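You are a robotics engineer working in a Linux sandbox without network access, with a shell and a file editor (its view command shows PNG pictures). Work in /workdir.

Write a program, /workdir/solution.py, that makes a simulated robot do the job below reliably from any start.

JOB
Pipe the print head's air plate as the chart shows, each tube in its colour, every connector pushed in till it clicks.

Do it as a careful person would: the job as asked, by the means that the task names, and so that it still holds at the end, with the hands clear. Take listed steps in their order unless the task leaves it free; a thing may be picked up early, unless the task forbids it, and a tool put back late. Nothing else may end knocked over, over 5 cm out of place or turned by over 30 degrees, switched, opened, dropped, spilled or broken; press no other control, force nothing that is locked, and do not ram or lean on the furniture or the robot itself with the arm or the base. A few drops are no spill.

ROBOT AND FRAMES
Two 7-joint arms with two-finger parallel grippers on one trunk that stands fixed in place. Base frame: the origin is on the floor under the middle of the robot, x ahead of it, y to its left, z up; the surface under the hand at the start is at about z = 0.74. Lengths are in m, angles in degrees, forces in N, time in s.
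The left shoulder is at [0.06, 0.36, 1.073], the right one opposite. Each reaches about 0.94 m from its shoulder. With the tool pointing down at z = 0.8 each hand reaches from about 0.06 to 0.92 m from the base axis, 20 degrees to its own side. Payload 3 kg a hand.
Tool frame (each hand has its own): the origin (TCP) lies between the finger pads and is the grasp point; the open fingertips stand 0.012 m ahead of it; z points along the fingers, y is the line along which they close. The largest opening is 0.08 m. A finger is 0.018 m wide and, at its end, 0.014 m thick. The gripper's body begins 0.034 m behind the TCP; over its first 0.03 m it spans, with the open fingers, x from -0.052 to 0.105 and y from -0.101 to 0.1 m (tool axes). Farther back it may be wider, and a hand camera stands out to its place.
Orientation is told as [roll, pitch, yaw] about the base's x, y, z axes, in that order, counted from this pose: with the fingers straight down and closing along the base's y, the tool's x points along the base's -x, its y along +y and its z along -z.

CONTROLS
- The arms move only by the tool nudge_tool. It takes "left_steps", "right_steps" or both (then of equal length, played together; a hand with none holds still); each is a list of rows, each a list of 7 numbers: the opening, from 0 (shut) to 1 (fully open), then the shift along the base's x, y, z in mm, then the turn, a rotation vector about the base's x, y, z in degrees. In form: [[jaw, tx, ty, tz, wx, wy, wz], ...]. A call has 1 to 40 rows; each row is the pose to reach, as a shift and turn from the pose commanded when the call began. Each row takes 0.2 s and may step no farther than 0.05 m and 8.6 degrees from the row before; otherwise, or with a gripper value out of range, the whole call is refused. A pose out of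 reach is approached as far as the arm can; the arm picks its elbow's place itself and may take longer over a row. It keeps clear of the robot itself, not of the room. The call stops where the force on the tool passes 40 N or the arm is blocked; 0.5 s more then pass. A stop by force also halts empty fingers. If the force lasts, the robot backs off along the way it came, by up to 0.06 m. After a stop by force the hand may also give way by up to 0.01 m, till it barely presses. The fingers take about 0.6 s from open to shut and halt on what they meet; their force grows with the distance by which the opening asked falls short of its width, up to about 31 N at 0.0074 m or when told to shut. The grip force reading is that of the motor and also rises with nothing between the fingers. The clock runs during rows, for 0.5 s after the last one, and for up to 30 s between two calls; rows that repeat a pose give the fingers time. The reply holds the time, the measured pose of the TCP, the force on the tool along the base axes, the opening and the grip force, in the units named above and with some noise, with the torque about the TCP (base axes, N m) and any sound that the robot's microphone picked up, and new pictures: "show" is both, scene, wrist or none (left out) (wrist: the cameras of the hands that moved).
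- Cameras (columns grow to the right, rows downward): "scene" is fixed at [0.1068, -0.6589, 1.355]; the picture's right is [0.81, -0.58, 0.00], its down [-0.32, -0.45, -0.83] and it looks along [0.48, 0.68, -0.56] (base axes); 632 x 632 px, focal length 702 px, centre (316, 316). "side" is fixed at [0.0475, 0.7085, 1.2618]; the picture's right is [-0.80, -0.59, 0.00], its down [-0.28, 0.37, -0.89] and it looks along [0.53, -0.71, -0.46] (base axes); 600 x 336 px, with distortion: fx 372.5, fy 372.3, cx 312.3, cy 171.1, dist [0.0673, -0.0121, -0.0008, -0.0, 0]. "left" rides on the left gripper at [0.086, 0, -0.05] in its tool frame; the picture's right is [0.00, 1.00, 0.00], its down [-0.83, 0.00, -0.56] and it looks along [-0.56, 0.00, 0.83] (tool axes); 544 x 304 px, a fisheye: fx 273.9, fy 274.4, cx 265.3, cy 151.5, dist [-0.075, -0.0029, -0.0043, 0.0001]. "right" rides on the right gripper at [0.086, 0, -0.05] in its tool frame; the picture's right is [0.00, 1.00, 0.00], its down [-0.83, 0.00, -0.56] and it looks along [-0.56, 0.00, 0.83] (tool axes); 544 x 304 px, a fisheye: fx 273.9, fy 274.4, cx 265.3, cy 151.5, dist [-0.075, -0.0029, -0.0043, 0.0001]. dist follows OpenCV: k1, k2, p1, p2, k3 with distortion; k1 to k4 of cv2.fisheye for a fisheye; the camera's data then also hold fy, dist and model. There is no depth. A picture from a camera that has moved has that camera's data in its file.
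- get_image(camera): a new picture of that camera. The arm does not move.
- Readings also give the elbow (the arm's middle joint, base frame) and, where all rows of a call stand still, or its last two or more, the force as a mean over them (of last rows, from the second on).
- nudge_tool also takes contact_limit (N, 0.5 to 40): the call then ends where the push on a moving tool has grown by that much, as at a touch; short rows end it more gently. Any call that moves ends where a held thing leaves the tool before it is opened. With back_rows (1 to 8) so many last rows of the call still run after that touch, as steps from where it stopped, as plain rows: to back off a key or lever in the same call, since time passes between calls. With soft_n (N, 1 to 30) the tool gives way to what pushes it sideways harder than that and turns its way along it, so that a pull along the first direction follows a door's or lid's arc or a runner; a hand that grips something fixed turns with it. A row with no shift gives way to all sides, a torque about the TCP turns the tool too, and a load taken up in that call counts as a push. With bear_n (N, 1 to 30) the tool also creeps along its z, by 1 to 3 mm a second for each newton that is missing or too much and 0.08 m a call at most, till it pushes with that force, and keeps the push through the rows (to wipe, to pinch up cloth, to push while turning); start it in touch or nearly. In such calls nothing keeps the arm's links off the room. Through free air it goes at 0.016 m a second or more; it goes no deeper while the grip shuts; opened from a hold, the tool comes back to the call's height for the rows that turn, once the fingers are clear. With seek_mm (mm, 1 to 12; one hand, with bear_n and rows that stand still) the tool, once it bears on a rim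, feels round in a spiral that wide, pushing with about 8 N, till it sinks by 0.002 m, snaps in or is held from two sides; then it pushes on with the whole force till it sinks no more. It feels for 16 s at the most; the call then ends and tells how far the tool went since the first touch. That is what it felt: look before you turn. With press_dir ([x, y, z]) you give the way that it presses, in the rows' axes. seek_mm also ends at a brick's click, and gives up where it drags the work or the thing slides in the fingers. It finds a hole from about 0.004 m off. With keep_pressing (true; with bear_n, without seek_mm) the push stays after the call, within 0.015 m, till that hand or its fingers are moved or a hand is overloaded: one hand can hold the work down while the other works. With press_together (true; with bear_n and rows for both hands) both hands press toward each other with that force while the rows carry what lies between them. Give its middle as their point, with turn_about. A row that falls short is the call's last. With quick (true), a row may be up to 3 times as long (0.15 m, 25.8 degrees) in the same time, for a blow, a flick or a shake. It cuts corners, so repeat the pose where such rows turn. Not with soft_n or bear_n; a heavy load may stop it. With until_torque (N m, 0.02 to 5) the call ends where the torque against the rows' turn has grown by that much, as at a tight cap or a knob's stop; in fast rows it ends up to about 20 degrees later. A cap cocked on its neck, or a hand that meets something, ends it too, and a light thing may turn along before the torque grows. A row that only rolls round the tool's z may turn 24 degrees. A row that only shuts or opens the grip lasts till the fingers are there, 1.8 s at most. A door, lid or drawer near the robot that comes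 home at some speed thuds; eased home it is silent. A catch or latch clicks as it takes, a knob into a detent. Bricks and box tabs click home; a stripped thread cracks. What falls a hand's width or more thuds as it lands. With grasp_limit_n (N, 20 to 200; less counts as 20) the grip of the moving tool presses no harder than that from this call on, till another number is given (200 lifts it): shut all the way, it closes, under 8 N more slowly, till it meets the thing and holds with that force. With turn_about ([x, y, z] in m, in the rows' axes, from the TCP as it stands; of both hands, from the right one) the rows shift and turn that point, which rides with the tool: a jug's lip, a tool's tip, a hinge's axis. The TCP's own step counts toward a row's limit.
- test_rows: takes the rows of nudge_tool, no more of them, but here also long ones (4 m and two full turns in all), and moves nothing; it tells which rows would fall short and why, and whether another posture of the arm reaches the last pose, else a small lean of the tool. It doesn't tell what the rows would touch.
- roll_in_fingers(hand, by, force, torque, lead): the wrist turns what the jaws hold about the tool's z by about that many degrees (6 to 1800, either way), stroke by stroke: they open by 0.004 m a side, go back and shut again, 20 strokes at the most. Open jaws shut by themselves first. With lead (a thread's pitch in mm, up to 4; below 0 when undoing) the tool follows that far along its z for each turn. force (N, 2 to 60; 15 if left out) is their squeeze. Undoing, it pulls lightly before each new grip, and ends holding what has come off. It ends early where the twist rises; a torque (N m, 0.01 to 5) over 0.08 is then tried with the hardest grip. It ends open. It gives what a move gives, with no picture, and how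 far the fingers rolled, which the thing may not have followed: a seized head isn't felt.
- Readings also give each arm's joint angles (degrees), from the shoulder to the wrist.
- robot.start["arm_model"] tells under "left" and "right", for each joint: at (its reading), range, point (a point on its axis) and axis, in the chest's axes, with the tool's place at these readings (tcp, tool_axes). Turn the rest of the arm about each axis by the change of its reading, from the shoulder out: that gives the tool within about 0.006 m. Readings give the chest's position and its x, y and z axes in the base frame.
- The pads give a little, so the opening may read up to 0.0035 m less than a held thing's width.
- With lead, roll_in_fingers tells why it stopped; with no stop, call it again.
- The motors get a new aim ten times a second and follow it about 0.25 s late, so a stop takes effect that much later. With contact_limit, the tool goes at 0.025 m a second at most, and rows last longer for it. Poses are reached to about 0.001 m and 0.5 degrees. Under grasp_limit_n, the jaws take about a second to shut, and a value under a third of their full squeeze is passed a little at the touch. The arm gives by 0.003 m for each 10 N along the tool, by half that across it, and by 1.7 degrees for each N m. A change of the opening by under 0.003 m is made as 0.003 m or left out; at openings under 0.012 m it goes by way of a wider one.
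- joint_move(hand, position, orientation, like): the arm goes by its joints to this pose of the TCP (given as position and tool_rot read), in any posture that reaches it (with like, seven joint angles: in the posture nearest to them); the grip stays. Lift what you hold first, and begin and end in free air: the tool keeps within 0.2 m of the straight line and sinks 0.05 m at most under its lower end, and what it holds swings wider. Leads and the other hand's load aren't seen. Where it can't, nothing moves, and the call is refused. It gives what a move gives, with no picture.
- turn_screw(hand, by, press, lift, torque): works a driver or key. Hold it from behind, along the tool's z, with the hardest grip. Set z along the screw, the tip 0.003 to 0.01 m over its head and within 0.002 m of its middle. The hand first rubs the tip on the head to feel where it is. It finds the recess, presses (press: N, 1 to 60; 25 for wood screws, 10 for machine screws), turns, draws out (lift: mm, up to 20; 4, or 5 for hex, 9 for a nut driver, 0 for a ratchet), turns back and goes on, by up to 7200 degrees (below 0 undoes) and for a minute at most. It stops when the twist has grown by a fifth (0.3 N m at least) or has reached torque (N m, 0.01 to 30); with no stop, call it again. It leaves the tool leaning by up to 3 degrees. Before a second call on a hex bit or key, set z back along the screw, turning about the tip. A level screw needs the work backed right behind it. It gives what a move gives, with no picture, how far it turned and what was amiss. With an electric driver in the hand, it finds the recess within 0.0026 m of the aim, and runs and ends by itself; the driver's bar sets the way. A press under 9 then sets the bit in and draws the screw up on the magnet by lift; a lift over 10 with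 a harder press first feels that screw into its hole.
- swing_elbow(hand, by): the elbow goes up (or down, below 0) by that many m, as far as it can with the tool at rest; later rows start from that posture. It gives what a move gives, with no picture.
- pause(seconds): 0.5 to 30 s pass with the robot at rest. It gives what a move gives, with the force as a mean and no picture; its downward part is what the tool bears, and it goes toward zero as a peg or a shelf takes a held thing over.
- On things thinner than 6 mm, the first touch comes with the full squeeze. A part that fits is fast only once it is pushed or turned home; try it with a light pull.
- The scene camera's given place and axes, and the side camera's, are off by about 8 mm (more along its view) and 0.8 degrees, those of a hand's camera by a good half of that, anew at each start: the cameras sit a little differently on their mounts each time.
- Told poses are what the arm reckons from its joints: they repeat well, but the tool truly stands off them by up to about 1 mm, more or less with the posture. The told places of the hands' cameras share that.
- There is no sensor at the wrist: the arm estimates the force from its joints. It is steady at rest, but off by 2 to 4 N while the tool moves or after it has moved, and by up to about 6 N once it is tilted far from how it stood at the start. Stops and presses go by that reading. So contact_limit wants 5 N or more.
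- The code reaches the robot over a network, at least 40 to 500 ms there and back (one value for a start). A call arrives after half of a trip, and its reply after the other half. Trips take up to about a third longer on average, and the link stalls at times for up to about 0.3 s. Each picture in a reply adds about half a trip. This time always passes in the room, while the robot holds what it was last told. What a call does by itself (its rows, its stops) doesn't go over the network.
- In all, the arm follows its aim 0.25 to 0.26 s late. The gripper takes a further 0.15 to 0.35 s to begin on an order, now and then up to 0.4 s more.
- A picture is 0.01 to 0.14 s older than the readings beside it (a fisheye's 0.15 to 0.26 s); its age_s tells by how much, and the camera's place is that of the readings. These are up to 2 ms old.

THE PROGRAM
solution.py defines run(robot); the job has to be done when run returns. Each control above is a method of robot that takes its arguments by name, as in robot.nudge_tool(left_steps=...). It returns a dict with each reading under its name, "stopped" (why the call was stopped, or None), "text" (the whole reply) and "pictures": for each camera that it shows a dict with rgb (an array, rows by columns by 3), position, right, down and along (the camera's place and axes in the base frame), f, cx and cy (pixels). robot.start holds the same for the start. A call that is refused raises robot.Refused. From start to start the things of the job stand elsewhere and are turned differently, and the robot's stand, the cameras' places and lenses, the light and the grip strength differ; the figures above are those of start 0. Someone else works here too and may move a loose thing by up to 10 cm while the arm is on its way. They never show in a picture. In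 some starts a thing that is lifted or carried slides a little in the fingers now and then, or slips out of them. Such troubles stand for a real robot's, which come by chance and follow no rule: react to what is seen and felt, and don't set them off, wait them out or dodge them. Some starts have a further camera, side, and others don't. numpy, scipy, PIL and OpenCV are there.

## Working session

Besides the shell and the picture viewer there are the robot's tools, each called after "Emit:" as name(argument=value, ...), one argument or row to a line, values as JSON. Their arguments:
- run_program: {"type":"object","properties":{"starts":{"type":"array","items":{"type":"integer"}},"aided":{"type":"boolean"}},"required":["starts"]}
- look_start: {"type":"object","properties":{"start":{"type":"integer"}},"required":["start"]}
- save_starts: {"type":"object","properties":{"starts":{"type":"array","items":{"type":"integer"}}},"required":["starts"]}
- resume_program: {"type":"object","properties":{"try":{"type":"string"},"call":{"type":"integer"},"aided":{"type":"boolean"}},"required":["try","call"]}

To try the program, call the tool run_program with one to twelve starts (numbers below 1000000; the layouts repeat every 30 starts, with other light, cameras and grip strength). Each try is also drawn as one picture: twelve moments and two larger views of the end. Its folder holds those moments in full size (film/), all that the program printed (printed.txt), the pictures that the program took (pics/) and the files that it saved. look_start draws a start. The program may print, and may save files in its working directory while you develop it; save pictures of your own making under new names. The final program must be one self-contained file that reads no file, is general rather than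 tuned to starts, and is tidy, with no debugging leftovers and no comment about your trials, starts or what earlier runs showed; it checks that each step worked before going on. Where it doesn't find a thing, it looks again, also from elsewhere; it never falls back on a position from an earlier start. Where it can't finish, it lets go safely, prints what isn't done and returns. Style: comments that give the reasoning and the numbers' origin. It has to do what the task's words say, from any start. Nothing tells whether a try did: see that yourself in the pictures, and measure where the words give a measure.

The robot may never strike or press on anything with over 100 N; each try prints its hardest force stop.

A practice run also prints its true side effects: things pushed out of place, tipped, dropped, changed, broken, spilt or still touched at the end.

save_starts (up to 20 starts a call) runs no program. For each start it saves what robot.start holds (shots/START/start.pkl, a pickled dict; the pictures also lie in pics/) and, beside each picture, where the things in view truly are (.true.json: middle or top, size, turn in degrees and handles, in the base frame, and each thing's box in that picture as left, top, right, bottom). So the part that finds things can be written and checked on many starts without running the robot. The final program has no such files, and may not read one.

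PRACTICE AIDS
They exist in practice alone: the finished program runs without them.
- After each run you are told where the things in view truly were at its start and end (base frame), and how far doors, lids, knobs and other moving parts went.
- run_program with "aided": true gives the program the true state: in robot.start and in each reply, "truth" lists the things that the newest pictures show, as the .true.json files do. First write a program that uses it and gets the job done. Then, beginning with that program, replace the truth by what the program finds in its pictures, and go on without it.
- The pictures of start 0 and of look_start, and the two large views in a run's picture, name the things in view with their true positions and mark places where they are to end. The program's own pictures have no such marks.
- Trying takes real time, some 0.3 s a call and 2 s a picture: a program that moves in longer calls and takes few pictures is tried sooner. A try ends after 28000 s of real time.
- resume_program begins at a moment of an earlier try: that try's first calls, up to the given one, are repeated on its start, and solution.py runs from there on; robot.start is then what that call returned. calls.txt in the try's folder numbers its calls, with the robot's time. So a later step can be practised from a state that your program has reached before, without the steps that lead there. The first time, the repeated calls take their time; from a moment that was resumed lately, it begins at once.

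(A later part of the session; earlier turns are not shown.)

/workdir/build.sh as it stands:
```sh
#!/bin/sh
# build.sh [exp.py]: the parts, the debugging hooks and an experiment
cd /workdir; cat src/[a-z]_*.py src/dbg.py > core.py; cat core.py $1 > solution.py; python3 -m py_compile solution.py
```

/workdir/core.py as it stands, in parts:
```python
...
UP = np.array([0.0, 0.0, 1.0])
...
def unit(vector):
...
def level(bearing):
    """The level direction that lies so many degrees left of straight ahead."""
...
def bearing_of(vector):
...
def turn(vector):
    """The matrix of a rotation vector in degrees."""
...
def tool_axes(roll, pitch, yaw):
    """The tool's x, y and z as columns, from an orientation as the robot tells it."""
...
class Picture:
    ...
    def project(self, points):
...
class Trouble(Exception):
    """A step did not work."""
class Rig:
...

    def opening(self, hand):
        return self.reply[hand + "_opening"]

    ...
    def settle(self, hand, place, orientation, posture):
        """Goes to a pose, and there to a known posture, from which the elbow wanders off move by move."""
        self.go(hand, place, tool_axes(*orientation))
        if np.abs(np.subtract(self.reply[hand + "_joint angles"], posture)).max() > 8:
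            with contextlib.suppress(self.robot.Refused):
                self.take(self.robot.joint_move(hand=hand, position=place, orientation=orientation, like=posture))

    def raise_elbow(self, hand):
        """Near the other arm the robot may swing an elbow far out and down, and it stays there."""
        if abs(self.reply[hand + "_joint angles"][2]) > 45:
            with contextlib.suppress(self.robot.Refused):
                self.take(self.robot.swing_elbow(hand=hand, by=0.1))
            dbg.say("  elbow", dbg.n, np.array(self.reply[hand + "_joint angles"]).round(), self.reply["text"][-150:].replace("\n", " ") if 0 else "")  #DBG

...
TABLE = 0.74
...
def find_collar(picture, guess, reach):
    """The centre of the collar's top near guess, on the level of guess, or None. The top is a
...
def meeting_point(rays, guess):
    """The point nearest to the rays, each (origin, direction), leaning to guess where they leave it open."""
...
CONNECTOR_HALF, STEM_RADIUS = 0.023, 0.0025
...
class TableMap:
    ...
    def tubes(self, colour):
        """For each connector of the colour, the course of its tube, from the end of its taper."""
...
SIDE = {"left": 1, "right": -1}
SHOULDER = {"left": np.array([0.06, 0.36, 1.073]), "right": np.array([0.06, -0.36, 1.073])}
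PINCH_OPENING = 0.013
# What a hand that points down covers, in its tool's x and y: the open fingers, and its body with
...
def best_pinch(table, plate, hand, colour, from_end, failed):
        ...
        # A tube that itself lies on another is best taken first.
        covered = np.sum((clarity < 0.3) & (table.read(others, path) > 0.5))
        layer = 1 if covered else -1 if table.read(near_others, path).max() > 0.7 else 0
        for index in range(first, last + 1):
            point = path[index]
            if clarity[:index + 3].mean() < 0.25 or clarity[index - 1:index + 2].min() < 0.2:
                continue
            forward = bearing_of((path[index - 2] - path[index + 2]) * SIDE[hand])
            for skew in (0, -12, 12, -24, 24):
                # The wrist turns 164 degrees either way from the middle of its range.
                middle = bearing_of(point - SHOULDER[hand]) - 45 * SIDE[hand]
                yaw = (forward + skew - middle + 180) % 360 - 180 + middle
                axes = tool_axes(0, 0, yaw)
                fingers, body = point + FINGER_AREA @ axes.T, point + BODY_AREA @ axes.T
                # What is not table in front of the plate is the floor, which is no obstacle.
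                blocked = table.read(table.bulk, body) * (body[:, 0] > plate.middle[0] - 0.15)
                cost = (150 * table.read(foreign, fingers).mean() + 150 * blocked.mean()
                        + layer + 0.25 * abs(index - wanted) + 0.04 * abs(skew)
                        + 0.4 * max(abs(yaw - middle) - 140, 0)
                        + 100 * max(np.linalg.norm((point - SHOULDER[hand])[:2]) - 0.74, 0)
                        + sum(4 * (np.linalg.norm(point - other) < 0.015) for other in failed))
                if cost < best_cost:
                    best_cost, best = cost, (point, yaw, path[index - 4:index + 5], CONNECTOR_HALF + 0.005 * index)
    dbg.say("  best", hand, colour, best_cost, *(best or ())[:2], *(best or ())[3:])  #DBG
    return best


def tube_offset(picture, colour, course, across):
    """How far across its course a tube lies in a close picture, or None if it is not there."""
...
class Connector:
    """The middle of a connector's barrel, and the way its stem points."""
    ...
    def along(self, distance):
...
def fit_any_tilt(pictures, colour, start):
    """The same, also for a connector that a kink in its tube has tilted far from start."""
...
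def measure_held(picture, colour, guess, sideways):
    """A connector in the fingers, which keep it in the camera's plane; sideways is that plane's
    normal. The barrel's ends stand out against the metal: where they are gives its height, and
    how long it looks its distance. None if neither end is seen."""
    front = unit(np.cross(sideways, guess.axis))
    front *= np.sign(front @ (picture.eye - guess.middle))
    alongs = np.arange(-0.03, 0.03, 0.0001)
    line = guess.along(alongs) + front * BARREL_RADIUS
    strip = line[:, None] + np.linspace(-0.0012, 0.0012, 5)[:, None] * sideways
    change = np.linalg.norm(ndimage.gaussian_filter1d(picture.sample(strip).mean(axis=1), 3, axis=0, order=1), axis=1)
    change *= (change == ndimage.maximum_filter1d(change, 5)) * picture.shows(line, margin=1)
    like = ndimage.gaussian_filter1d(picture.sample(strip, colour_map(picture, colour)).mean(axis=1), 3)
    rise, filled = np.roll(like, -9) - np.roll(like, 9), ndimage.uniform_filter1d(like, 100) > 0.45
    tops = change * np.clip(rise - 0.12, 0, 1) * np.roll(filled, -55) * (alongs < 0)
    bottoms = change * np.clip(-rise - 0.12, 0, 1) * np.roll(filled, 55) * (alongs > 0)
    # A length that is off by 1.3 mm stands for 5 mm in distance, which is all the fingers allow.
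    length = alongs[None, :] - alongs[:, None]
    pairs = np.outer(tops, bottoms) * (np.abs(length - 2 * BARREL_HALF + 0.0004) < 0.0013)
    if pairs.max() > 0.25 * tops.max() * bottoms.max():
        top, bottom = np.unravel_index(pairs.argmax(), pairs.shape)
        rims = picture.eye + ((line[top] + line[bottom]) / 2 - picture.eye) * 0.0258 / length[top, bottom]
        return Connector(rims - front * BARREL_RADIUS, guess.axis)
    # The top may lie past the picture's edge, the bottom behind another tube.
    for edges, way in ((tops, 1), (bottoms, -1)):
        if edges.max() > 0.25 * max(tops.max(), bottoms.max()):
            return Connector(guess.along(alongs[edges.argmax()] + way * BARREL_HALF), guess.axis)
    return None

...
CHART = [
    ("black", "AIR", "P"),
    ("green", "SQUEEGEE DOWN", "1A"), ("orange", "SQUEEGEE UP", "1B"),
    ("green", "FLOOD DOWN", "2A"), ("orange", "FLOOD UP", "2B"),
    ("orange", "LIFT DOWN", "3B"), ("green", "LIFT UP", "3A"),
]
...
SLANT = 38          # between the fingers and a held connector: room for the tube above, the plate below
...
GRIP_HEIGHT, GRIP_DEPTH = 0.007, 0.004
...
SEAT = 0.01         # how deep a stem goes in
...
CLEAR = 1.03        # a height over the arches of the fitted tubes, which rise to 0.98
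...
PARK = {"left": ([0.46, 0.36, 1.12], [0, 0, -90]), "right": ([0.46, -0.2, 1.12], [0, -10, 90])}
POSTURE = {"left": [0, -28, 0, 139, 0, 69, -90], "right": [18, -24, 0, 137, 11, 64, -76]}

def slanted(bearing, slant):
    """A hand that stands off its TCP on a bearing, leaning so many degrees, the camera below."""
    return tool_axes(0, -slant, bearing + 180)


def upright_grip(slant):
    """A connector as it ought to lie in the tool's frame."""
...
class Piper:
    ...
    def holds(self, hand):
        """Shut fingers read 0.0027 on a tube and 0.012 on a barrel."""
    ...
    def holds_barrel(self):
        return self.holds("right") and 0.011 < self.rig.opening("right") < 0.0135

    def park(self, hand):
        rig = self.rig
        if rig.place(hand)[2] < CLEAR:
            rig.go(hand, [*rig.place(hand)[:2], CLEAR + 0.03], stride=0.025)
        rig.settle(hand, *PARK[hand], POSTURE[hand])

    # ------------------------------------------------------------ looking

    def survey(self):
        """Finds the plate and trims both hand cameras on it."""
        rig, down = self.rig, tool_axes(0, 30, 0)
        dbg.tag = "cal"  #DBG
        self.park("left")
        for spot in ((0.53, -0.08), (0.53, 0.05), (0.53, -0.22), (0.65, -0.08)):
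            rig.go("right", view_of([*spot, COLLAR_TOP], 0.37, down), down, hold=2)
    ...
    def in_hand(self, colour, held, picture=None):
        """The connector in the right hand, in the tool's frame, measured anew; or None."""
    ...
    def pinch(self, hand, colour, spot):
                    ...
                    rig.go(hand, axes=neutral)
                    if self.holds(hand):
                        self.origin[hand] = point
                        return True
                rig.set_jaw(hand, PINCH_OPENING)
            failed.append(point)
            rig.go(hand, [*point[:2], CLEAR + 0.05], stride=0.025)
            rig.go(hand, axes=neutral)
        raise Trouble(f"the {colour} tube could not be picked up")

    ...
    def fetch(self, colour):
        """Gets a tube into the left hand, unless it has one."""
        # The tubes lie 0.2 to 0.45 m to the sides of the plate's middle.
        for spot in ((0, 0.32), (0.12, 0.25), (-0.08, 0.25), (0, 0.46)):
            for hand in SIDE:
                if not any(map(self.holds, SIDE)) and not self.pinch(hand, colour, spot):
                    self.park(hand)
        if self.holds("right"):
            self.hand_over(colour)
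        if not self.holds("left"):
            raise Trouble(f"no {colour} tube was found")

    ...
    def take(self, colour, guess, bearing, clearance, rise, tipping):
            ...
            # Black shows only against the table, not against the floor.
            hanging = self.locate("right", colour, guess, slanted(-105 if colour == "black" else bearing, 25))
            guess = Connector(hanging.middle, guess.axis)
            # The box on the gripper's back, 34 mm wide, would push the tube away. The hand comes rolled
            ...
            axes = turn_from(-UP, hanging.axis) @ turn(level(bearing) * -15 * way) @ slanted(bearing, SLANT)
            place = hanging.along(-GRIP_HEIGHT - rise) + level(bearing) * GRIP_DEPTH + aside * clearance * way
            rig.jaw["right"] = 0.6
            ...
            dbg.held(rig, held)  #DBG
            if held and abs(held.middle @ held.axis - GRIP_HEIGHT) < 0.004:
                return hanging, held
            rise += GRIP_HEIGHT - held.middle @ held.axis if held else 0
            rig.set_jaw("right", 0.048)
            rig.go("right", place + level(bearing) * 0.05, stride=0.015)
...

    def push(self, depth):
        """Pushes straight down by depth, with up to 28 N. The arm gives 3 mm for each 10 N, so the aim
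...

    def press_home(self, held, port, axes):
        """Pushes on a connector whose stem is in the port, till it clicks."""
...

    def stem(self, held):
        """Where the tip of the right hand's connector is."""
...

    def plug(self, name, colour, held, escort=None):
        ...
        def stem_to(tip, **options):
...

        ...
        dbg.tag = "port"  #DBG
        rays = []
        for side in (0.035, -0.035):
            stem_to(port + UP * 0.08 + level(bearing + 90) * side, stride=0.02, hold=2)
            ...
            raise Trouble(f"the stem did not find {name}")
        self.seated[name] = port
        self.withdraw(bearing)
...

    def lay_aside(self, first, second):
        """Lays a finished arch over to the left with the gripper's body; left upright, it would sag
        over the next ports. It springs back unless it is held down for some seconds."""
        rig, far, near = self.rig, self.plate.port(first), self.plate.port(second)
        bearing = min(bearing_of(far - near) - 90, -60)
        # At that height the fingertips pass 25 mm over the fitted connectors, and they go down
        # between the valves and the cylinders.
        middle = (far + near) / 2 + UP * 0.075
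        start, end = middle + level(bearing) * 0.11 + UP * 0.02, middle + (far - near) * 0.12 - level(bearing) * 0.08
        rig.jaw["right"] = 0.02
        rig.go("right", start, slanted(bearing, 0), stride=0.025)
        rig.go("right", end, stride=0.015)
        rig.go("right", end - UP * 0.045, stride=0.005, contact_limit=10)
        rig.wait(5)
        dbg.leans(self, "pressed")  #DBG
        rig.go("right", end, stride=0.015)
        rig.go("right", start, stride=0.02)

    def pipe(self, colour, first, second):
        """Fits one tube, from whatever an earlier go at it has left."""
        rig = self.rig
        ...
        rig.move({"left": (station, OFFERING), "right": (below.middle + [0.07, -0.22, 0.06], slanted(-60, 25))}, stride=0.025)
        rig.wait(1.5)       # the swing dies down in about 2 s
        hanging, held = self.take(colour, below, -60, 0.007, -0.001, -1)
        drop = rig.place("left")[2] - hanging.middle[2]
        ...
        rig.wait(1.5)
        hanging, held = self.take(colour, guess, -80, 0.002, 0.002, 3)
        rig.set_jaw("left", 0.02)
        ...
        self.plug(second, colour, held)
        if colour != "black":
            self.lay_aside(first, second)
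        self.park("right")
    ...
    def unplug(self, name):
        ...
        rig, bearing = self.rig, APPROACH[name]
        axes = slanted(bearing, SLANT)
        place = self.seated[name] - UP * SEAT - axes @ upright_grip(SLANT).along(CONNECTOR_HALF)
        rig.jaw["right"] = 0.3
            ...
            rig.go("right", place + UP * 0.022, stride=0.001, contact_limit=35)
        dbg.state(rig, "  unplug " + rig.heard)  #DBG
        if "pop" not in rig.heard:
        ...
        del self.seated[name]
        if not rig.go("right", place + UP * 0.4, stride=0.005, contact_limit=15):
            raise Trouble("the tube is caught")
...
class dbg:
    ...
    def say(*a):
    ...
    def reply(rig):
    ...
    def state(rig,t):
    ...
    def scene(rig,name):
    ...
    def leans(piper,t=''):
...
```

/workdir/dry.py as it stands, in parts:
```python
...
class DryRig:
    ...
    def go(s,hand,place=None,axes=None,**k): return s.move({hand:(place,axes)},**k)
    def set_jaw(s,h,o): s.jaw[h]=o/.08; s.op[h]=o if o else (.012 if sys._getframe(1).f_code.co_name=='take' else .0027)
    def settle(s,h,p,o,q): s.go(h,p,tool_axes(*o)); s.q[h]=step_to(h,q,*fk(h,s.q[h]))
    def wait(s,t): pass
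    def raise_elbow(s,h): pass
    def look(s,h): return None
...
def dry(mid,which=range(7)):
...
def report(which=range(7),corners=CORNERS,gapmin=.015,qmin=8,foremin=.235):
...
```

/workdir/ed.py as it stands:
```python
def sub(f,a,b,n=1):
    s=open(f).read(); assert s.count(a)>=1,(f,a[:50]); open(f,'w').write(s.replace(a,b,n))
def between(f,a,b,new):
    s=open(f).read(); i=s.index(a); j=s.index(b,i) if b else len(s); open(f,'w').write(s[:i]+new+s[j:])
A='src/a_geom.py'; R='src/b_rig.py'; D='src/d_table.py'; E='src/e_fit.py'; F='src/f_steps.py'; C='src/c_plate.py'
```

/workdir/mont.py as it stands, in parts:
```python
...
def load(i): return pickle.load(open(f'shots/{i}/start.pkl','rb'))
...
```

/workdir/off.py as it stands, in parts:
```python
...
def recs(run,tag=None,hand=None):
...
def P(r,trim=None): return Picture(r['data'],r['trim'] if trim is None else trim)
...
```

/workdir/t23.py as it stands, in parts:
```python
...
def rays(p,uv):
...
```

```bash
cd /workdir && cat > e1.py <<'E'
from ed import *
# --- rig
sub(R,'''    def opening(self, hand):''','''    def force(self, hand):
        return np.array(self.reply[hand + "_ft_force"])

    def opening(self, hand):''')
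# --- near pinches
sub(D,'''PINCH_OPENING = 0.013''','''NEAR = 0.3          # nearer to its shoulder than this, a hand gets down to the table only with the elbow turned in
PINCH_OPENING = 0.013''')
sub(D,'''            for skew in (0, -12, 12, -24, 24):
                # The wrist turns 164 degrees either way from the middle of its range.
                middle = bearing_of(point - SHOULDER[hand]) - 45 * SIDE[hand]
''','''            distance = np.linalg.norm((point - SHOULDER[hand])[:2])
            # The wrist turns 164 degrees either way from the middle of its range, which moves with the elbow.
            middle = bearing_of(point - SHOULDER[hand]) + (20 if distance < NEAR else -45) * SIDE[hand]
            for skew in (0, -12, 12, -24, 24):
''')
sub(D,'''                        + 100 * max(np.linalg.norm((point - SHOULDER[hand])[:2]) - 0.74, 0)
''','''                        + 100 * max(distance - 0.74, NEAR - distance, 0)
''')
between(F,'''            axes = tool_axes(0, 0, yaw)
            rig.jaw[hand] = PINCH_OPENING''','''        raise Trouble(f"the {colour} tube could not''','''            axes, reach = tool_axes(0, 0, yaw), (point - SHOULDER[hand]) * [1, 1, 0]
            # On the way down the wrist passes the shoulder's height, and needs room there.
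            shaft = (point + unit(reach) * max(NEAR - np.linalg.norm(reach), 0))[:2].tolist()
            rig.jaw[hand] = PINCH_OPENING / 0.08
            rig.go(hand, [*shaft, CLEAR + 0.05], neutral)
            rig.go(hand, axes=axes)
            if np.linalg.norm(reach) < NEAR:
                rig.settle(hand, [*shaft, CLEAR + 0.05], [0, 0, yaw], [*ELBOW_IN, rig.joints(hand)[6] - 20])
            rig.go(hand, [*shaft, TABLE + 0.1], axes)
            rig.go(hand, [*point[:2], TABLE + 0.06], axes, stride=0.012, hold=2)
            dbg.tag = "over"  #DBG
            # The tube may have been moved since the first picture.
            offset = tube_offset(rig.look(hand), colour, course, axes[:, 1])
            if offset is not None:
                point = point + offset
                rig.go(hand, [*point[:2], TABLE + 0.018], axes, stride=0.005, contact_limit=10)
                # The fingertips, 0.012 ahead of the TCP, have to touch the table to get round a 4 mm tube.
                rig.go(hand, [*point[:2], TABLE + 0.009], axes, stride=0.001, contact_limit=6)
                rig.set_jaw(hand, 0)
                dbg.state(rig, "  pinched")  #DBG
                if not self.holds(hand) or rig.opening(hand) > 0.0045:
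                    rig.set_jaw(hand, PINCH_OPENING)
            rig.go(hand, [*shaft, TABLE + 0.1], axes, stride=0.02)
            rig.go(hand, [*shaft, 1.15], axes, stride=0.025)
            rig.go(hand, axes=neutral)
            if np.linalg.norm(reach) < NEAR:
                self.park(hand)
            if self.holds(hand):
                self.origin[hand] = point
                return True
            failed.append(point)
''')
sub(F,'''

def slanted(''','''ELBOW_IN = [-46, -67, 41, 157, 38, 85]      # for either arm, over a point near its shoulder


def slanted(''')
sub(R,'''    def force(self, hand):''','''    def joints(self, hand):
        return np.array(self.reply[hand + "_joint angles"])

    def force(self, hand):''')
sub(R,'np.abs(np.subtract(self.reply[hand + "_joint angles"], posture)).max()','np.abs(self.joints(hand) - posture).max()')
sub(R,'abs(self.reply[hand + "_joint angles"][2]) > 45','abs(self.joints(hand)[2]) > 45')
sub(R,'like=posture))','like=np.round(posture).tolist()))')
# --- depth in the hand
sub(E,'''    # A length that is off by 1.3 mm stands for 5 mm in distance, which is all the fingers allow.''','''    # A length that is off by 2 mm stands for 7.5 mm in distance, which is all the fingers allow.''')
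sub(E,'< 0.0013)','< 0.002)')
# --- the grip
sub(F,'''            if held and abs(held.middle @ held.axis - GRIP_HEIGHT) < 0.004:
                return hanging, held
            rise += GRIP_HEIGHT - held.middle @ held.axis if held else 0
''','''            if held:
                # Too low or too far out, the barrel lies on the pads' corners alone and turns there.
                low = held.middle @ held.axis - GRIP_HEIGHT
                out = held.middle @ np.cross([0, 1, 0], held.axis) + GRIP_DEPTH
                if abs(low) < 0.0032 and out > -0.004 and low - out < 0.0055:
                    return hanging, held
                rise, depth = rise - 0.8 * low, depth + 0.5 * min(out, 0)
''')
sub(F,'''        rig = self.rig
        for _ in range(4):
            if not self.holds("left"):''','''        rig, depth = self.rig, GRIP_DEPTH
        for _ in range(5):
            if not self.holds("left"):''')
sub(F,'level(bearing) * GRIP_DEPTH + aside','level(bearing) * depth + aside')
sub(F,'-60, 0.007, -0.001, -1)','-60, 0.007, -0.0025, -1)')
sub(F,'-80, 0.002, 0.002, 3)','-80, 0.002, 0.0013, 3)')
# --- pressing home
between(F,'    def push(self, depth):','    def stem(self, held):','''    def press_home(self, bearing, rest):
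        """Pushes on a connector whose stem is in its port, till it clicks or slides in the fingers.
        One that stands aslant there is wedged, so the hand rocks it 5 degrees either way about its
        tip, under a growing load. rest is the force reading without any."""
        rig, floor = self.rig, self.rig.place("right")[2] - 0.007
        plan = [(load, angle) for load in (20, 24, 28) for angle in 2.5 * np.array([-1, -1, 1, 1, 1, 1, -1, -1])]
        lever = UP * (CONNECTOR_HALF + GRIP_HEIGHT - 0.003) + level(bearing) * GRIP_DEPTH
        for _ in range(60):
            if "snap" in rig.heard or not plan or rig.place("right")[2] < floor:
                break
            force = rig.force("right") - rest
            if force[2] < plan[0][0]:
                # The arm gives 0.3 to 0.7 mm for each newton, and not straight; the side push is taken out.
                shift, rock = force * [0.0003, 0.0003, 0] - UP * (0.003 if force[2] < 12 else 0.0015), np.eye(3)
            else:
                rock = turn(level(bearing + 90) * plan.pop(0)[1])
                shift = rock @ lever - lever
            rig.go("right", rig.place("right") + shift, rock @ rig.axes("right"), hold=2, contact_limit=40)
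        dbg.say("   pressed", dbg.n, len(plan), rig.force("right") - rest, round((rig.place("right")[2] - floor - 0.007) * 1000, 1), rig.heard[7:])  #DBG
        # The arm is let relax, or it would jump when the fingers open.
        for _ in range(8):
            force = rig.force("right") - rest
            if force[2] > 4:
                rig.go("right", rig.place("right") + force * 0.0003, hold=2)

    def grip_in_port(self, port, depth, bearing):
        """The open fingers close on a connector whose stem stands so deep in a port. Gives it in the
        tool's frame, or None."""
        rig, axes, held = self.rig, slanted(bearing, SLANT), upright_grip(SLANT)
        rig.go("right", port - UP * depth - axes @ held.along(CONNECTOR_HALF), axes, stride=0.004, contact_limit=10, hold=2)
        rig.set_jaw("right", 0)
        return held if self.holds_barrel() else None

''')
between(F,'''        rays = []
        for side in (0.035''','''        self.seated[name] = port''','''        rays, measured = [], [held]
        for side in (0.035, -0.035):
            stem_to(port + UP * 0.08 + level(bearing + 90) * side, stride=0.02, hold=2)
            picture = rig.look("right")
            measured.append(self.in_hand(colour, held, picture) or measured[-1])
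            collar = find_collar(picture, port, 0.006)
            if collar is not None:
                rays.append((picture.eye, unit(collar - picture.eye)))
        dbg.say("  port", name, len(rays), (meeting_point(rays, port) - port) * 1000, np.array([m.middle @ np.cross([0, 1, 0], m.axis) for m in measured]) * 1000 + 0.0001)  #DBG
        port = meeting_point(rays, port)
        # The connector's distance from the camera is the least sure, so it is the median of the three.
        outwards = np.cross([0, 1, 0], held.axis)
        errors = [(other.middle - measured[-1].middle) @ outwards for other in measured]
        held = Connector(measured[-1].middle + outwards * np.median(errors), held.axis)
        stem_to(port + UP * 0.06, stride=0.02)
        for attempt in range(6):
            if not self.holds_barrel():
                raise Trouble("the connector slipped out")
            stem_to(port + aim + UP * 0.018, stride=0.01)
            rest = rig.force("right")
            stem_to(port + aim + UP * 0.002, stride=0.004, contact_limit=8, hold=2)
            rig.heard = ""
            dbg.held(rig, held, port)  #DBG
            if escort is not None:
                rig.go("left", port - UP * 0.005 + escort)
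            rig.go("right", hold=4, bear_n=22, seek_mm=4, press_dir=[0, 0, -1])
            dbg.held(rig, held, port)  #DBG
            dbg.tag = "stuck"  #DBG
            for regrip in (False, True, True):
                if "snap" in rig.heard or not self.holds_barrel():
                    break
                held = self.in_hand(colour, held) or held
                tip = self.stem(held) - port
                dbg.held(rig, held, port)  #DBG
                # A stem meets the port's catch 6.5 mm in; beside the collar it sinks by 9 mm or more.
                if not (-0.0085 < tip[2] < -0.004 and np.linalg.norm(tip[:2]) < 0.0065):
                    break
                if regrip:
                    rig.set_jaw("right", 0.018)
                    held = self.grip_in_port(port, 0.008, bearing)
                    if held is None:
                        raise Trouble("the connector slipped out")
                    axes = slanted(bearing, SLANT)
                self.press_home(bearing, rest)
            if "snap" in rig.heard:
                break
            tip = self.stem(held) - port
            if tip[2] > -0.004:
                aim = level(bearing) * 0.003 * (1 + attempt // 2) * (-1) ** (attempt + 1)
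            elif np.linalg.norm(tip[:2]) > 0.0035:
                # A stem that has slid off the collar stands on the side where it was off.
                aim = aim - unit(tip * [1, 1, 0]) * 0.004
            rig.go("right", rig.place("right") + UP * 0.035, stride=0.003, hold=2, contact_limit=30)
            dbg.tag = "held"  #DBG
            held = self.in_hand(colour, held) or held
        else:
            raise Trouble(f"the connector did not click into {name}")
''')
between(F,'''        axes = slanted(bearing, SLANT)
        place = self.seated[name]''','''        dbg.state(rig, "  unplug''','''        port = self.seated[name]
        rig.jaw["right"] = 0.3
        rig.go("right", port + level(bearing) * 0.04 + UP * 0.16, slanted(bearing, SLANT), stride=0.025)
        rig.go("right", port + level(bearing) * 0.035 + UP * 0.04, stride=0.01)
        rig.heard = ""
        if self.grip_in_port(port, SEAT, bearing):
            rig.go("right", rig.place("right") + UP * 0.03, stride=0.001, contact_limit=35)
''')
sub(F,'rig.go("right", place + UP * 0.4, stride=0.005','rig.go("right", rig.place("right") + UP * 0.37, stride=0.005')
# --- laying aside
between(F,'    def lay_aside(self, first, second):','    def pipe(self','''    def lay_aside(self, first, second):
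        """Lays a finished arch over with the gripper's body: to the left, or the black one towards
        the robot. Left upright, it would sag over the next ports. It springs back unless it is held
        down for some seconds."""
        rig, far, near = self.rig, self.plate.port(first), self.plate.port(second)
        # Square to the arch, as far as the camera then keeps off the chart. The black loop is narrow
        # and sags towards the hand.
        bearing, run_up = (-25, 0.15) if first == "AIR" else (min(bearing_of(far - near) - 90, -60), 0.11)
        # At that height the fingertips pass 25 mm over the fitted connectors, and they go down
        # between the valves and the cylinders, or in front of the plate.
        middle = (far + near) / 2 + UP * 0.075
        end = middle + (far - near) * 0.16 - level(bearing) * 0.08
        rig.jaw["right"] = 0.02
        rig.go("right", middle + level(bearing) * run_up + UP * 0.02, slanted(bearing, 0), stride=0.025)
        rig.go("right", end, stride=0.005, contact_limit=12)
        rig.go("right", end - UP * 0.045, stride=0.005, contact_limit=10)
        rig.wait(5)
        dbg.leans(self, "pressed")  #DBG

''')
sub(F,'''        if colour != "black":
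            self.lay_aside(first, second)''','''        self.lay_aside(first, second)''')
between(F,'    def park(self, hand):','    # ------------------------------------------------------------ looking','''    def lift(self, hand):
        """Feels a hand's way up out of the tubes. Where one has caught on it, the hand gives way to
        its pull, and then backs out along the fingers or to either side."""
        rig = self.rig
        for way in ([0, 0, -1], [0, 1, 0], [0, -1, 0], [1, 0, 0], [0, 1, 0], [0, -1, 0]):
            place = rig.place(hand)
            if place[2] > CLEAR or rig.go(hand, [*place[:2], CLEAR + 0.03], stride=0.005, contact_limit=10):
                return
            dbg.state(rig, "  CAUGHT"); dbg.scene(rig, "caught")  #DBG
            rig.go(hand, rig.place(hand) + unit(rig.force(hand)) * 0.03, stride=0.005, contact_limit=10)
            rig.go(hand, rig.place(hand) + rig.axes(hand) @ way * 0.07, stride=0.005, contact_limit=10)
        raise Trouble(f"the {hand} hand is caught")

    def park(self, hand):
        self.lift(hand)
        self.rig.settle(hand, *PARK[hand], POSTURE[hand])

''')
sub(F,'''        if rig.place(hand)[2] < CLEAR:
            rig.go(hand, [*rig.place(hand)[:2] + [0, 0.06 * SIDE[hand]], CLEAR + 0.03], stride=0.005, contact_limit=15)
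        self.park(hand)''','''        self.park(hand)''')
E
python3 e1.py && cat > exp.py <<'E'
_run=run
def run(robot):
    CHART[:]=CHART[:3]; _run(robot)
E
sed -i 's/^    def wait(s,t): pass/    def wait(s,t): pass\n    def force(s,h): return np.zeros(3)\n    def joints(s,h): return s.q[h]/' dry.py; ./build.sh exp.py; python3 -c "import dry; dry.report((0,1,2,4,6),gapmin=.010,qmin=5,foremin=.21)"; python3 t40.py | cut -c1-200 | tail -12
```

```text
  pinch:828 right q7 (3, '0:2B') 0:2B 0:3A
  pinch:829 right q7 (-6, '0:2B') 0:2B 0:3A
  pinch:835 right q7 (-13, '0:2B') 0:2B 0:3A
  pinch:837 right q7 (-14, '0:2B') 0:2B 0:3A
  pinch:842 right q7 (-11, '0:2B') 0:2B 0:3A
  lift:733 right reach (-14, '1:1A') 1:1A
  locate:784 right q4 (-6, '2:P') 2:P
  plug:1029 right q4 (1, '2:2B') 2:1B 2:2B
361 250
026_start0 30 single 1 none 0 true depth -5.8 -4.1 0.2 h 7.6 pair err -0.4 0.8 single err [0]
026_start1 30 single 2 none 0 true depth -5.6 -4.7 -3.4 h 9.5 pair err -0.3 0.6 single err [1, 0]
026_start11 12 single 1 none 0 true depth -6.3 -4.5 -0.6 h 7.7 pair err -0.6 0.5 single err [2]
026_start13 33 single 2 none 0 true depth -6.2 -4.2 0.5 h 8.2 pair err -1.2 1.1 single err [0, -1]
026_start15 12 single 0 none 0 true depth -4.6 -3.6 -2.6 h 9.7 pair err -0.6 0.8 single err []
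026_start19 12 single 0 none 0 true depth -5.2 -4.3 -3.0 h 7.9 pair err -0.6 0.5 single err []
026_start22 19 single 1 none 0 true depth -6.9 -5.2 -2.5 h 7.9 pair err 0.2 0.7 single err [0]
026_start25 25 single 0 none 0 true depth -6.0 -4.7 -3.3 h 7.5 pair err -0.3 1.0 single err []
026_start3 38 single 4 none 0 true depth -7.0 -4.5 -2.3 h 8.5 pair err -0.1 1.0 single err [0, 1, -1, 1]
026_start7 39 single 8 none 0 true depth -5.2 -4.1 2.3 h 8.1 pair err -0.7 0.8 single err [-6, -6, -6, -6, 0, 0, 0, 1]
_start0 307 o [8.8, -2.7, 9.6, -5.1, 2.0] | _start13 224 o [8.4, -4.2, 7.9, -8.9, 2.0] | _start13 409 o [8.9, -4.1, 8.9, -7.6, 2.0] | _start13 463 o [7.0, -4.0, 7.4, -6.4, 8.0] | _start13 472 o [7.2, 
```

```bash
cd /workdir && for s in 0 7 13 19; do grep -m2 "locate\|held" runs/026_start$s/log.txt | cut -c1-130; done; python3 v4.py 3 026_start7:41,43,47
```

```text
  locate 42 off [-0.9,-4.4,-1.5] tilt [-0.5,-3.9] 0.8 0.91 true [-0.1, -2.6, 1.5] tilt 3
   held 46 [9.0,-4.0] true [1.7, -3.5, 1.6] tilt 18 op 0.0122
  locate 43 off [-6.3,-5.1,-2.5] tilt [-2.4,-0.6] 0.78 0.93 true [0.3, -2.4, 1.5] tilt 3
   held 47 [8.1,-4.0] true [2.7, -4.5, -0.2] tilt 17 op 0.0122
  locate 57 off [-0.4,-4.8,0.5] tilt [-0.6,-4.6] 0.72 0.93 true [-0.6, -2.9, 0.5] tilt 3
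   held 61 [8.3,0.1] true [0.1, -0.5, 0.4] tilt 19 op 0.0122
  locate 42 off [-4.2,-5.5,-2.1] tilt [-2.6,-1.3] 0.84 0.92 true [0.2, -0.7, 0.1] tilt 3
   held 46 [9.1,-3.7] true [0.3, -0.7, 0.2] tilt 18 op 0.0122
```

View /workdir/v/a.png

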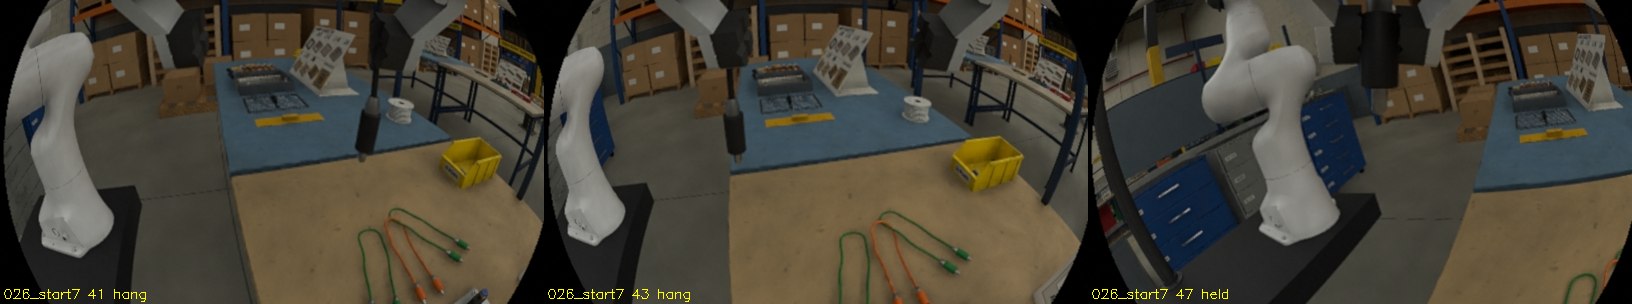

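```bash
cd /workdir && python3 - <<'E'
from off import *
import re
for run in sorted(glob.glob('runs/026_start*'))[:10]:
    R=recs(run,'hang','right')[:2]
    if len(R)<2: continue
    pics=[P(r) for r in R]; c=[]
    for r in R:
        t=[t for t in r['truth'] if 'connector' in t['name'] and t['centre'][2]>.95]
        c.append(np.array(min(t,key=lambda t:t['centre'][2])['centre']) if t else np.zeros(3))
    f,s=fit_any_tilt(pics,'black',Connector(c[1],-UP))
    print(run[14:],'moved',((c[1]-c[0])*1e3).round(1),'err',((c[1]-f.middle)*1e3).round(1),'px',[(p.project(k)-p.project(f.middle)).round(1).tolist() for p,k in zip(pics,c)])
E
```

```text
0 moved [ 1. -2.  0.] err [-0.1 -2.6  1.5] px [[0.6, 1.5], [0.6, 0.4]]
1 moved [ 1.  0. -1.] err [ 0.5  0.1 -1.5] px [[0.8, -0.7], [-1.0, -1.8]]
11 moved [ 0. -1.  0.] err [-0.3 -1.6  1.2] px [[-0.3, 1.1], [0.7, 0.5]]
13 moved [ 0. -1.  0.] err [-0.6 -2.9  0.6] px [[-0.8, -0.5], [1.1, -1.1]]
15 moved [ 1. -1.  0.] err [ 0.6 -1.1 -1. ] px [[0.6, -1.5], [-1.1, -2.0]]
19 moved [ 0. -1. -1.] err [ 0.2 -0.7  0.1] px [[-0.2, 1.8], [-0.2, -0.3]]
22 moved [ 1. -1. -1.] err [-0.2 -1.2 -0.2] px [[1.3, 0.9], [0.3, -1.1]]
25 moved [0. 0. 0.] err [0. 0. 0.] px [[0.0, 0.0], [0.0, 0.0]]
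3 moved [ 1. -2.  0.] err [ 0.1 -2.5  0.5] px [[0.7, 0.2], [0.1, -1.0]]
7 moved [ 1. -2.  0.] err [ 0.2 -2.4  1.5] px [[0.4, 1.8], [0.1, 0.6]]
```

```bash
cd /workdir && python3 - <<'E'
from ed import *
sub(F,'rig.wait(1.5)       # the swing dies down in about 2 s','rig.wait(4)         # the swing dies down in about 2 s, and the tube goes on sagging for longer')
sub(F,'rig.wait(1.5)\n','rig.wait(2.5)\n')
E
./build.sh exp.py
```

```text
(no output)
```

Emit:
run_program(
  starts=[25,19,3,11],
  aided=true,
)

```text
start 25: the program ran to its end; ended at 543 s after 296 calls; force stops 0; side effects: none; picture: runs/036_start25/film.png
truly, at the start (base frame, m): black air tube middle [0.358, 0.367, 0.744]; black tube connector middle [0.317, 0.26, 0.746], turned 166.0 degrees; black tube connector middle [0.359, 0.275, 0.746], turned 159.0 degrees; green air tube middle [0.699, 0.309, 0.743]; green tube connector middle [0.626, 0.234, 0.746], turned -14.0 degrees; green tube connector middle [0.659, 0.212, 0.746], turned 136.0 degrees; orange air tube middle [0.494, 0.352, 0.743]; orange tube connector middle [0.486, 0.248, 0.746], turned 34.0 degrees; orange tube connector middle [0.525, 0.252, 0.746], turned 34.0 degrees; green air tube middle [0.305, -0.372, 0.743]; green tube connector middle [0.315, -0.268, 0.746], turned 12.0 degrees; green tube connector middle [0.354, -0.28, 0.746], turned 152.0 degrees; orange air tube middle [0.447, -0.368, 0.743]; orange tube connector middle [0.442, -0.263, 0.746], turned 95.0 degrees; orange tube connector middle [0.482, -0.269, 0.746], turned 10.0 degrees; green air tube middle [0.407, 0.328, 0.744]
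truly, at the end (base frame, m): black air tube middle [0.372, 0.047, 0.863]; black tube connector middle [0.406, 0.025, 0.81], turned -63.0 degrees; black tube connector middle [0.403, 0.096, 0.81], turned -70.0 degrees; green air tube middle [0.699, 0.309, 0.743]; green tube connector middle [0.626, 0.234, 0.746], turned -14.0 degrees; green tube connector middle [0.659, 0.212, 0.746], turned 136.0 degrees; orange air tube middle [0.451, 0.053, 0.879]; orange tube connector middle [0.393, -0.043, 0.81], turned -97.0 degrees; orange tube connector middle [0.556, 0.077, 0.81], turned -115.0 degrees; green air tube middle [0.305, -0.372, 0.743]; green tube connector middle [0.315, -0.268, 0.746], turned 12.0 degrees; green tube connector middle [0.354, -0.28, 0.746], turned 152.0 degrees; orange air tube middle [0.447, -0.368, 0.743]; orange tube connector middle [0.442, -0.263, 0.746], turned 95.0 degrees; orange tube connector middle [0.482, -0.269, 0.746], turned 10.0 degrees; green air tube middle [0.463, 0.069, 0.871]

start 19: the program ran to its end; ended at 538 s after 272 calls; force stops 0; side effects: none; picture: runs/036_start19/film.png
truly, at the start (base frame, m): black air tube middle [0.372, 0.191, 0.743]; black tube connector middle [0.354, 0.088, 0.746], turned 20.0 degrees; black tube connector middle [0.394, 0.089, 0.746], turned 171.0 degrees; green air tube middle [0.645, 0.229, 0.743]; green tube connector middle [0.62, 0.127, 0.746], turned 16.0 degrees; green tube connector middle [0.66, 0.125, 0.746], turned 167.0 degrees; orange air tube middle [0.536, 0.217, 0.743]; orange tube connector middle [0.526, 0.113, 0.746], turned 43.0 degrees; orange tube connector middle [0.566, 0.117, 0.746], turned 55.0 degrees; green air tube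 middle [0.467, -0.544, 0.745]; green tube connector middle [0.406, -0.454, 0.746], turned -153.0 degrees; green tube connector middle [0.443, -0.447, 0.746], turned -153.0 degrees; orange air tube middle [0.478, -0.559, 0.745]; orange tube connector middle [0.495, -0.456, 0.747], turned -43.0 degrees; orange tube connector middle [0.539, -0.471, 0.746], turned -27.0 degrees; green air tube middle [0.476, 0.168, 0.743]
truly, at the end (base frame, m): black air tube middle [0.403, -0.081, 0.883]; black tube connector middle [0.456, -0.125, 0.81], turned -52.0 degrees; black tube connector middle [0.454, -0.054, 0.809], turned -68.0 degrees; green air tube middle [0.645, 0.229, 0.743]; green tube connector middle [0.62, 0.127, 0.746], turned 16.0 degrees; green tube connector middle [0.66, 0.125, 0.746], turned 167.0 degrees; orange air tube middle [0.505, -0.098, 0.884]; orange tube connector middle [0.443, -0.193, 0.81], turned -94.0 degrees; orange tube connector middle [0.606, -0.074, 0.81], turned -113.0 degrees; green air tube middle [0.467, -0.544, 0.745]; green tube connector middle [0.406, -0.454, 0.746], turned -153.0 degrees; green tube connector middle [0.443, -0.447, 0.746], turned -153.0 degrees; orange air tube middle [0.478, -0.559, 0.745]; orange tube connector middle [0.495, -0.456, 0.747], turned -43.0 degrees; orange tube connector middle [0.539, -0.471, 0.746], turned -27.0 degrees; green air tube middle [0.509, -0.067, 0.871]

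start 3: the program ran to its end; ended at 579 s after 277 calls; force stops 0; side effects: none; picture: runs/036_start3/film.png
truly, at the start (base frame, m): black air tube middle [0.468, 0.395, 0.743]; black tube connector middle [0.436, 0.296, 0.746], turned 12.0 degrees; black tube connector middle [0.476, 0.291, 0.746], turned 163.0 degrees; green air tube middle [0.756, 0.37, 0.743]; green tube connector middle [0.711, 0.275, 0.746], turned 4.0 degrees; green tube connector middle [0.75, 0.265, 0.746], turned 155.0 degrees; orange air tube middle [0.654, 0.419, 0.743]; orange tube connector middle [0.63, 0.317, 0.746], turned 25.0 degrees; orange tube connector middle [0.669, 0.316, 0.746], turned 25.0 degrees; green air tube middle [0.558, -0.347, 0.744]; green tube connector middle [0.52, -0.243, 0.746], turned 18.0 degrees; green tube connector middle [0.561, -0.25, 0.747], turned -159.0 degrees; orange air tube middle [0.608, -0.335, 0.744]; orange tube connector middle [0.6, -0.234, 0.746], turned 169.0 degrees; orange tube connector middle [0.642, -0.232, 0.746], turned 169.0 degrees; green air tube middle [0.588, 0.404, 0.743]
truly, at the end (base frame, m): black air tube middle [0.494, 0.132, 0.877]; black tube connector middle [0.555, 0.075, 0.81], turned -47.0 degrees; black tube connector middle [0.553, 0.146, 0.81], turned -58.0 degrees; green air tube middle [0.756, 0.37, 0.743]; green tube connector middle [0.711, 0.275, 0.746], turned 4.0 degrees; green tube connector middle [0.75, 0.265, 0.746], turned 155.0 degrees; orange air tube middle [0.605, 0.104, 0.883]; orange tube connector middle [0.543, 0.007, 0.81], turned -95.0 degrees; orange tube connector middle [0.706, 0.126, 0.81], turned -110.0 degrees; green air tube middle [0.558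, -0.347, 0.744]; green tube connector middle [0.52, -0.243, 0.746], turned 18.0 degrees; green tube connector middle [0.561, -0.25, 0.747], turned -159.0 degrees; orange air tube middle [0.608, -0.335, 0.744]; orange tube connector middle [0.6, -0.234, 0.746], turned 169.0 degrees; orange tube connector middle [0.642, -0.232, 0.746], turned 169.0 degrees; green air tube middle [0.61, 0.132, 0.871]

start 11: the program ran to its end; ended at 980 s after 545 calls; force stops 0; side effects: none; picture: runs/036_start11/film.png
truly, at the start (base frame, m): black air tube middle [0.369, 0.41, 0.742]; black tube connector middle [0.41, 0.314, 0.746], turned -146.0 degrees; black tube connector middle [0.443, 0.336, 0.747], turned -150.0 degrees; green air tube middle [0.678, 0.38, 0.744]; green tube connector middle [0.693, 0.278, 0.746], turned 17.0 degrees; green tube connector middle [0.732, 0.289, 0.746], turned 21.0 degrees; orange air tube middle [0.622, 0.42, 0.745]; orange tube connector middle [0.595, 0.318, 0.746], turned 176.0 degrees; orange tube connector middle [0.635, 0.317, 0.746], turned 176.0 degrees; green air tube middle [0.432, -0.331, 0.743]; green tube connector middle [0.385, -0.238, 0.746], turned 45.0 degrees; green tube connector middle [0.423, -0.227, 0.746], turned -175.0 degrees; orange air tube middle [0.577, -0.318, 0.743]; orange tube connector middle [0.532, -0.224, 0.746], turned 117.0 degrees; orange tube connector middle [0.571, -0.214, 0.746], turned 33.0 degrees; green air tube middle [0.448, 0.294, 0.743]
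truly, at the end (base frame, m): black air tube middle [0.448, 0.114, 0.871]; black tube connector middle [0.503, 0.146, 0.809], turned 105.0 degrees; black tube connector middle [0.506, 0.075, 0.809], turned 125.0 degrees; green air tube middle [0.657, 0.371, 0.743]; green tube connector middle [0.693, 0.276, 0.747], turned 177.0 degrees; green tube connector middle [0.73, 0.293, 0.747], turned -159.0 degrees; orange air tube middle [0.552, 0.105, 0.878]; orange tube connector middle [0.493, 0.007, 0.81], turned -91.0 degrees; orange tube connector middle [0.656, 0.126, 0.81], turned -113.0 degrees; green air tube middle [0.432, -0.331, 0.743]; green tube connector middle [0.385, -0.238, 0.746], turned 45.0 degrees; green tube connector middle [0.423, -0.227, 0.746], turned -175.0 degrees; orange air tube middle [0.577, -0.318, 0.743]; orange tube connector middle [0.532, -0.224, 0.746], turned 117.0 degrees; orange tube connector middle [0.571, -0.214, 0.746], turned 33.0 degrees; green air tube middle [0.494, 0.411, 0.746]
SQUEEGEE DOWN to 1A: the connector slipped out
SQUEEGEE DOWN to 1A: the connector was missed
SQUEEGEE DOWN to 1A: the connector was missed
SQUEEGEE DOWN to 1A: the connector was missed
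not done: the green tube from SQUEEGEE DOWN to 1A
```

```bash
cd /workdir && python3 tr.py 036 'TROUBLE' 16 2 11; grep -h "pressed [0-9]\|CAUGHT\|LEAN.*done" runs/036_start*/log.txt | cut -c1-90 | tr '\n' '|'; ls runs/036_start11/p1[0-9][0-9].pkl runs/036_start11/s* | sed 's/.*\///' | tr '\n' ' '
```

```text
#11: held 87 [5.4,-3.2] tip [1.2,-1.1,-5.7]  T[-1.1, 1.5, 0.2]/4|94 STOP  ['snap']|pressed 94 23 [0.5,-0.7,16.9] -4.6 snap|95 OFF right 0.0051 0 [9,40,31,114,42,32,-120]|LEAN 105 pressed P:53/27|LEAN 110 done P:57/73|== SQUEEGEE DOWN 110|best left green 0.5 [0.446,0.311,0.744] -131.6742 0.128|over -0.5 0.8686|119 STOP l9 contact|locate 130 off [-2.8,-9.2,3.7] tilt [11.6,7.9] 0.97 0.91|held 134 [7.9,-4.0] |port SQUEEGEE DOWN 2 [-0.8,-1.051,0.055] [-4.0,-4.0,-4.0]|held 143 [7.7,-4.0] tip [-0.1,0.6,2.1]  |145 STOP r5 the held thing left the tool; the commanded pose |held 145 [7.7,-4.0] tip [-1.7,-1.5,-16.5]   op 0.0|TROUBLE the connector slipped out
#11: held 143 [7.7,-4.0] tip [-0.1,0.6,2.1]  |145 STOP r5 the held thing left the tool; the commanded pose |held 145 [7.7,-4.0] tip [-1.7,-1.5,-16.5]   op 0.0|TROUBLE the connector slipped out|147 t 257.9 r [0.653,0.183,0.846] [0,-37,60]|== SQUEEGEE DOWN 153|locate 160 off [-1.9,-8.9,3.1] tilt [11.7,8.6] 0.97 0.92|held none 163  op 0.0|locate 169 off [-0.175,0.427,-0.112] tilt [11.9,7.3] 0.95 0.92|held none 172  op 0.0|locate 178 off [-0.267,-0.461,-0.08] tilt [11.9,7.2] 0.94 0.92|held none 181  op 0.0|locate 187 off [0.026,0.655,-0.076] tilt [12.3,6.9] 0.96 0.93|held none 190  op 0.0|locate 196 off [-0.232,0.27,-0.667] tilt [11.7,8.2] 0.96 0.94|held none 199  op 0.0|TROUBLE the connector was missed
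   pressed 94 23 [0.5,-0.7,16.9] -4.6 snap|  LEAN 110 done P:57/73|  LEAN 536 pressed 1B:50/23 P:57/73|  CAUGHT call 537 t 967.0 real 2025 l [0.46,0.359,1.12] [0,0,-90] op 0.0197 q [1,-28,-1,14|  LEAN 544 done 1B:45/81 P:57/73|  LEAN 102 done P:50/95|  LEAN 176 pressed 1A:51/21 P:57/76|  CAUGHT call 177 t 346.7 real 700 l [0.46,0.36,1.12] [0,0,-90] op 0.0197 q [1,-28,-1,140,|  LEAN 185 done 1A:46/73 P:51/94|  LEAN 258 pressed 1A:54/31 1B:49/27 P:51/94|  CAUGHT call 259 t 510.2 real 1054 l [0.46,0.36,1.12] [0,0,-90] op 0.0197 q [0,-28,0,140,|  CAUGHT call 263 t 517.3 real 1074 l [0.46,0.36,1.12] [0,0,-90] op 0.0197 q [0,-28,0,140,|  LEAN 271 done 1A:48/65 1B:41/93 P:51/94|  LEAN 104 done P:34/88|   pressed 146 24 [-0.6,0.4,17.9] -4.4 snap|   pressed 180 23 [-0.8,-0.2,15.9] -1.1 snap|  LEAN 190 pressed 1A:47/28 P:34/88|  CAUGHT call 191 t 354.9 real 744 l [0.46,0.36,1.12] [0,0,-90] op 0.0203 q [6,-28,-5,140,|  LEAN 198 done 1A:40/74 P:34/88|   pressed 242 23 [0.1,-0.2,19.7] -3.7 snap|   pressed 277 24 [-1.6,0.2,17.1] -1.7 snap|  LEAN 286 pressed 1A:44/41 1B:51/24 P:34/88|  CAUGHT call 287 t 527.2 real 1176 l [0.46,0.36,1.12] [0,0,-90] op 0.0196 q [1,-28,-1,140|  LEAN 295 done 1A:38/74 1B:45/84 P:34/88|   pressed 94 23 [-1.5,0.6,18.2] -3.2 snap|  CAUGHT call 106 t 213.8 real 408 l [0.46,0.36,1.119] [0,0,-90] op 0.0198 q [8,-28,-7,139|  LEAN 113 done P:61/85|  LEAN 185 pressed 1A:51/23 P:61/85|  CAUGHT call 186 t 385.8 real 769 l [0.46,0.36,1.12] [0,0,-90] op 0.0198 q [1,-28,0,139,0|  LEAN 194 done 1A:46/74 P:61/85|  LEAN 264 pressed 1A:55/32 1B:49/28 P:61/85|  CAUGHT call 265 t 554.5 real 1087 l [0.46,0.36,1.119] [0,0,-90] op 0.0198 q [3,-28,-3,13|  CAUGHT call 269 t 562.2 real 1106 l [0.46,0.36,1.119] [0,0,-90] op 0.0198 q [3,-28,-3,13|  LEAN 276 done 1A:48/67 1B:43/89 P:61/85|p109.pkl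 p112.pkl p117.pkl p128.pkl p130.pkl p134.pkl p138.pkl p140.pkl p147.pkl p158.pkl p160.pkl p167.pkl p169.pkl p176.pkl p178.pkl p185.pkl p187.pkl p194.pkl p196.pkl s105_lean.png s110_lean.png s148_trouble.png s202_trouble.png s306_trouble.png s450_trouble.png s536_lean.png s538_caught.png s544_lean.png s545_end.png solution.py 
```

```bash
cd /workdir && python3 v4.py 3 036_start11:117,128,130,134,140,148; python3 - <<'E'
import pickle,numpy as np
for s,n in ((19,176),):
    pass
E
grep -B2 -A3 "CAUGHT call 259" runs/036_start19/log.txt | cut -c1-120
```

```text
  LEAN 258 pressed 1A:54/31 1B:49/27 P:51/94
   call 259 510.2 STOP row 19 (right hand): the force on the tool changed by as much as was  []
  CAUGHT call 259 t 510.2 real 1054 l [0.46,0.36,1.12] [0,0,-90] op 0.0197 q [0,-28,0,140,0,68,-90] r [0.512,-0.05,0.908
   call 262 515.9 STOP row 13 (right hand): the force on the tool changed by as much as was  []
   call 263 517.3 STOP row 3 (right hand): the force on the tool changed by as much as was a []
  CAUGHT call 263 t 517.3 real 1074 l [0.46,0.36,1.12] [0,0,-90] op 0.0197 q [0,-28,0,140,0,68,-90] r [0.52,-0.064,0.939
```

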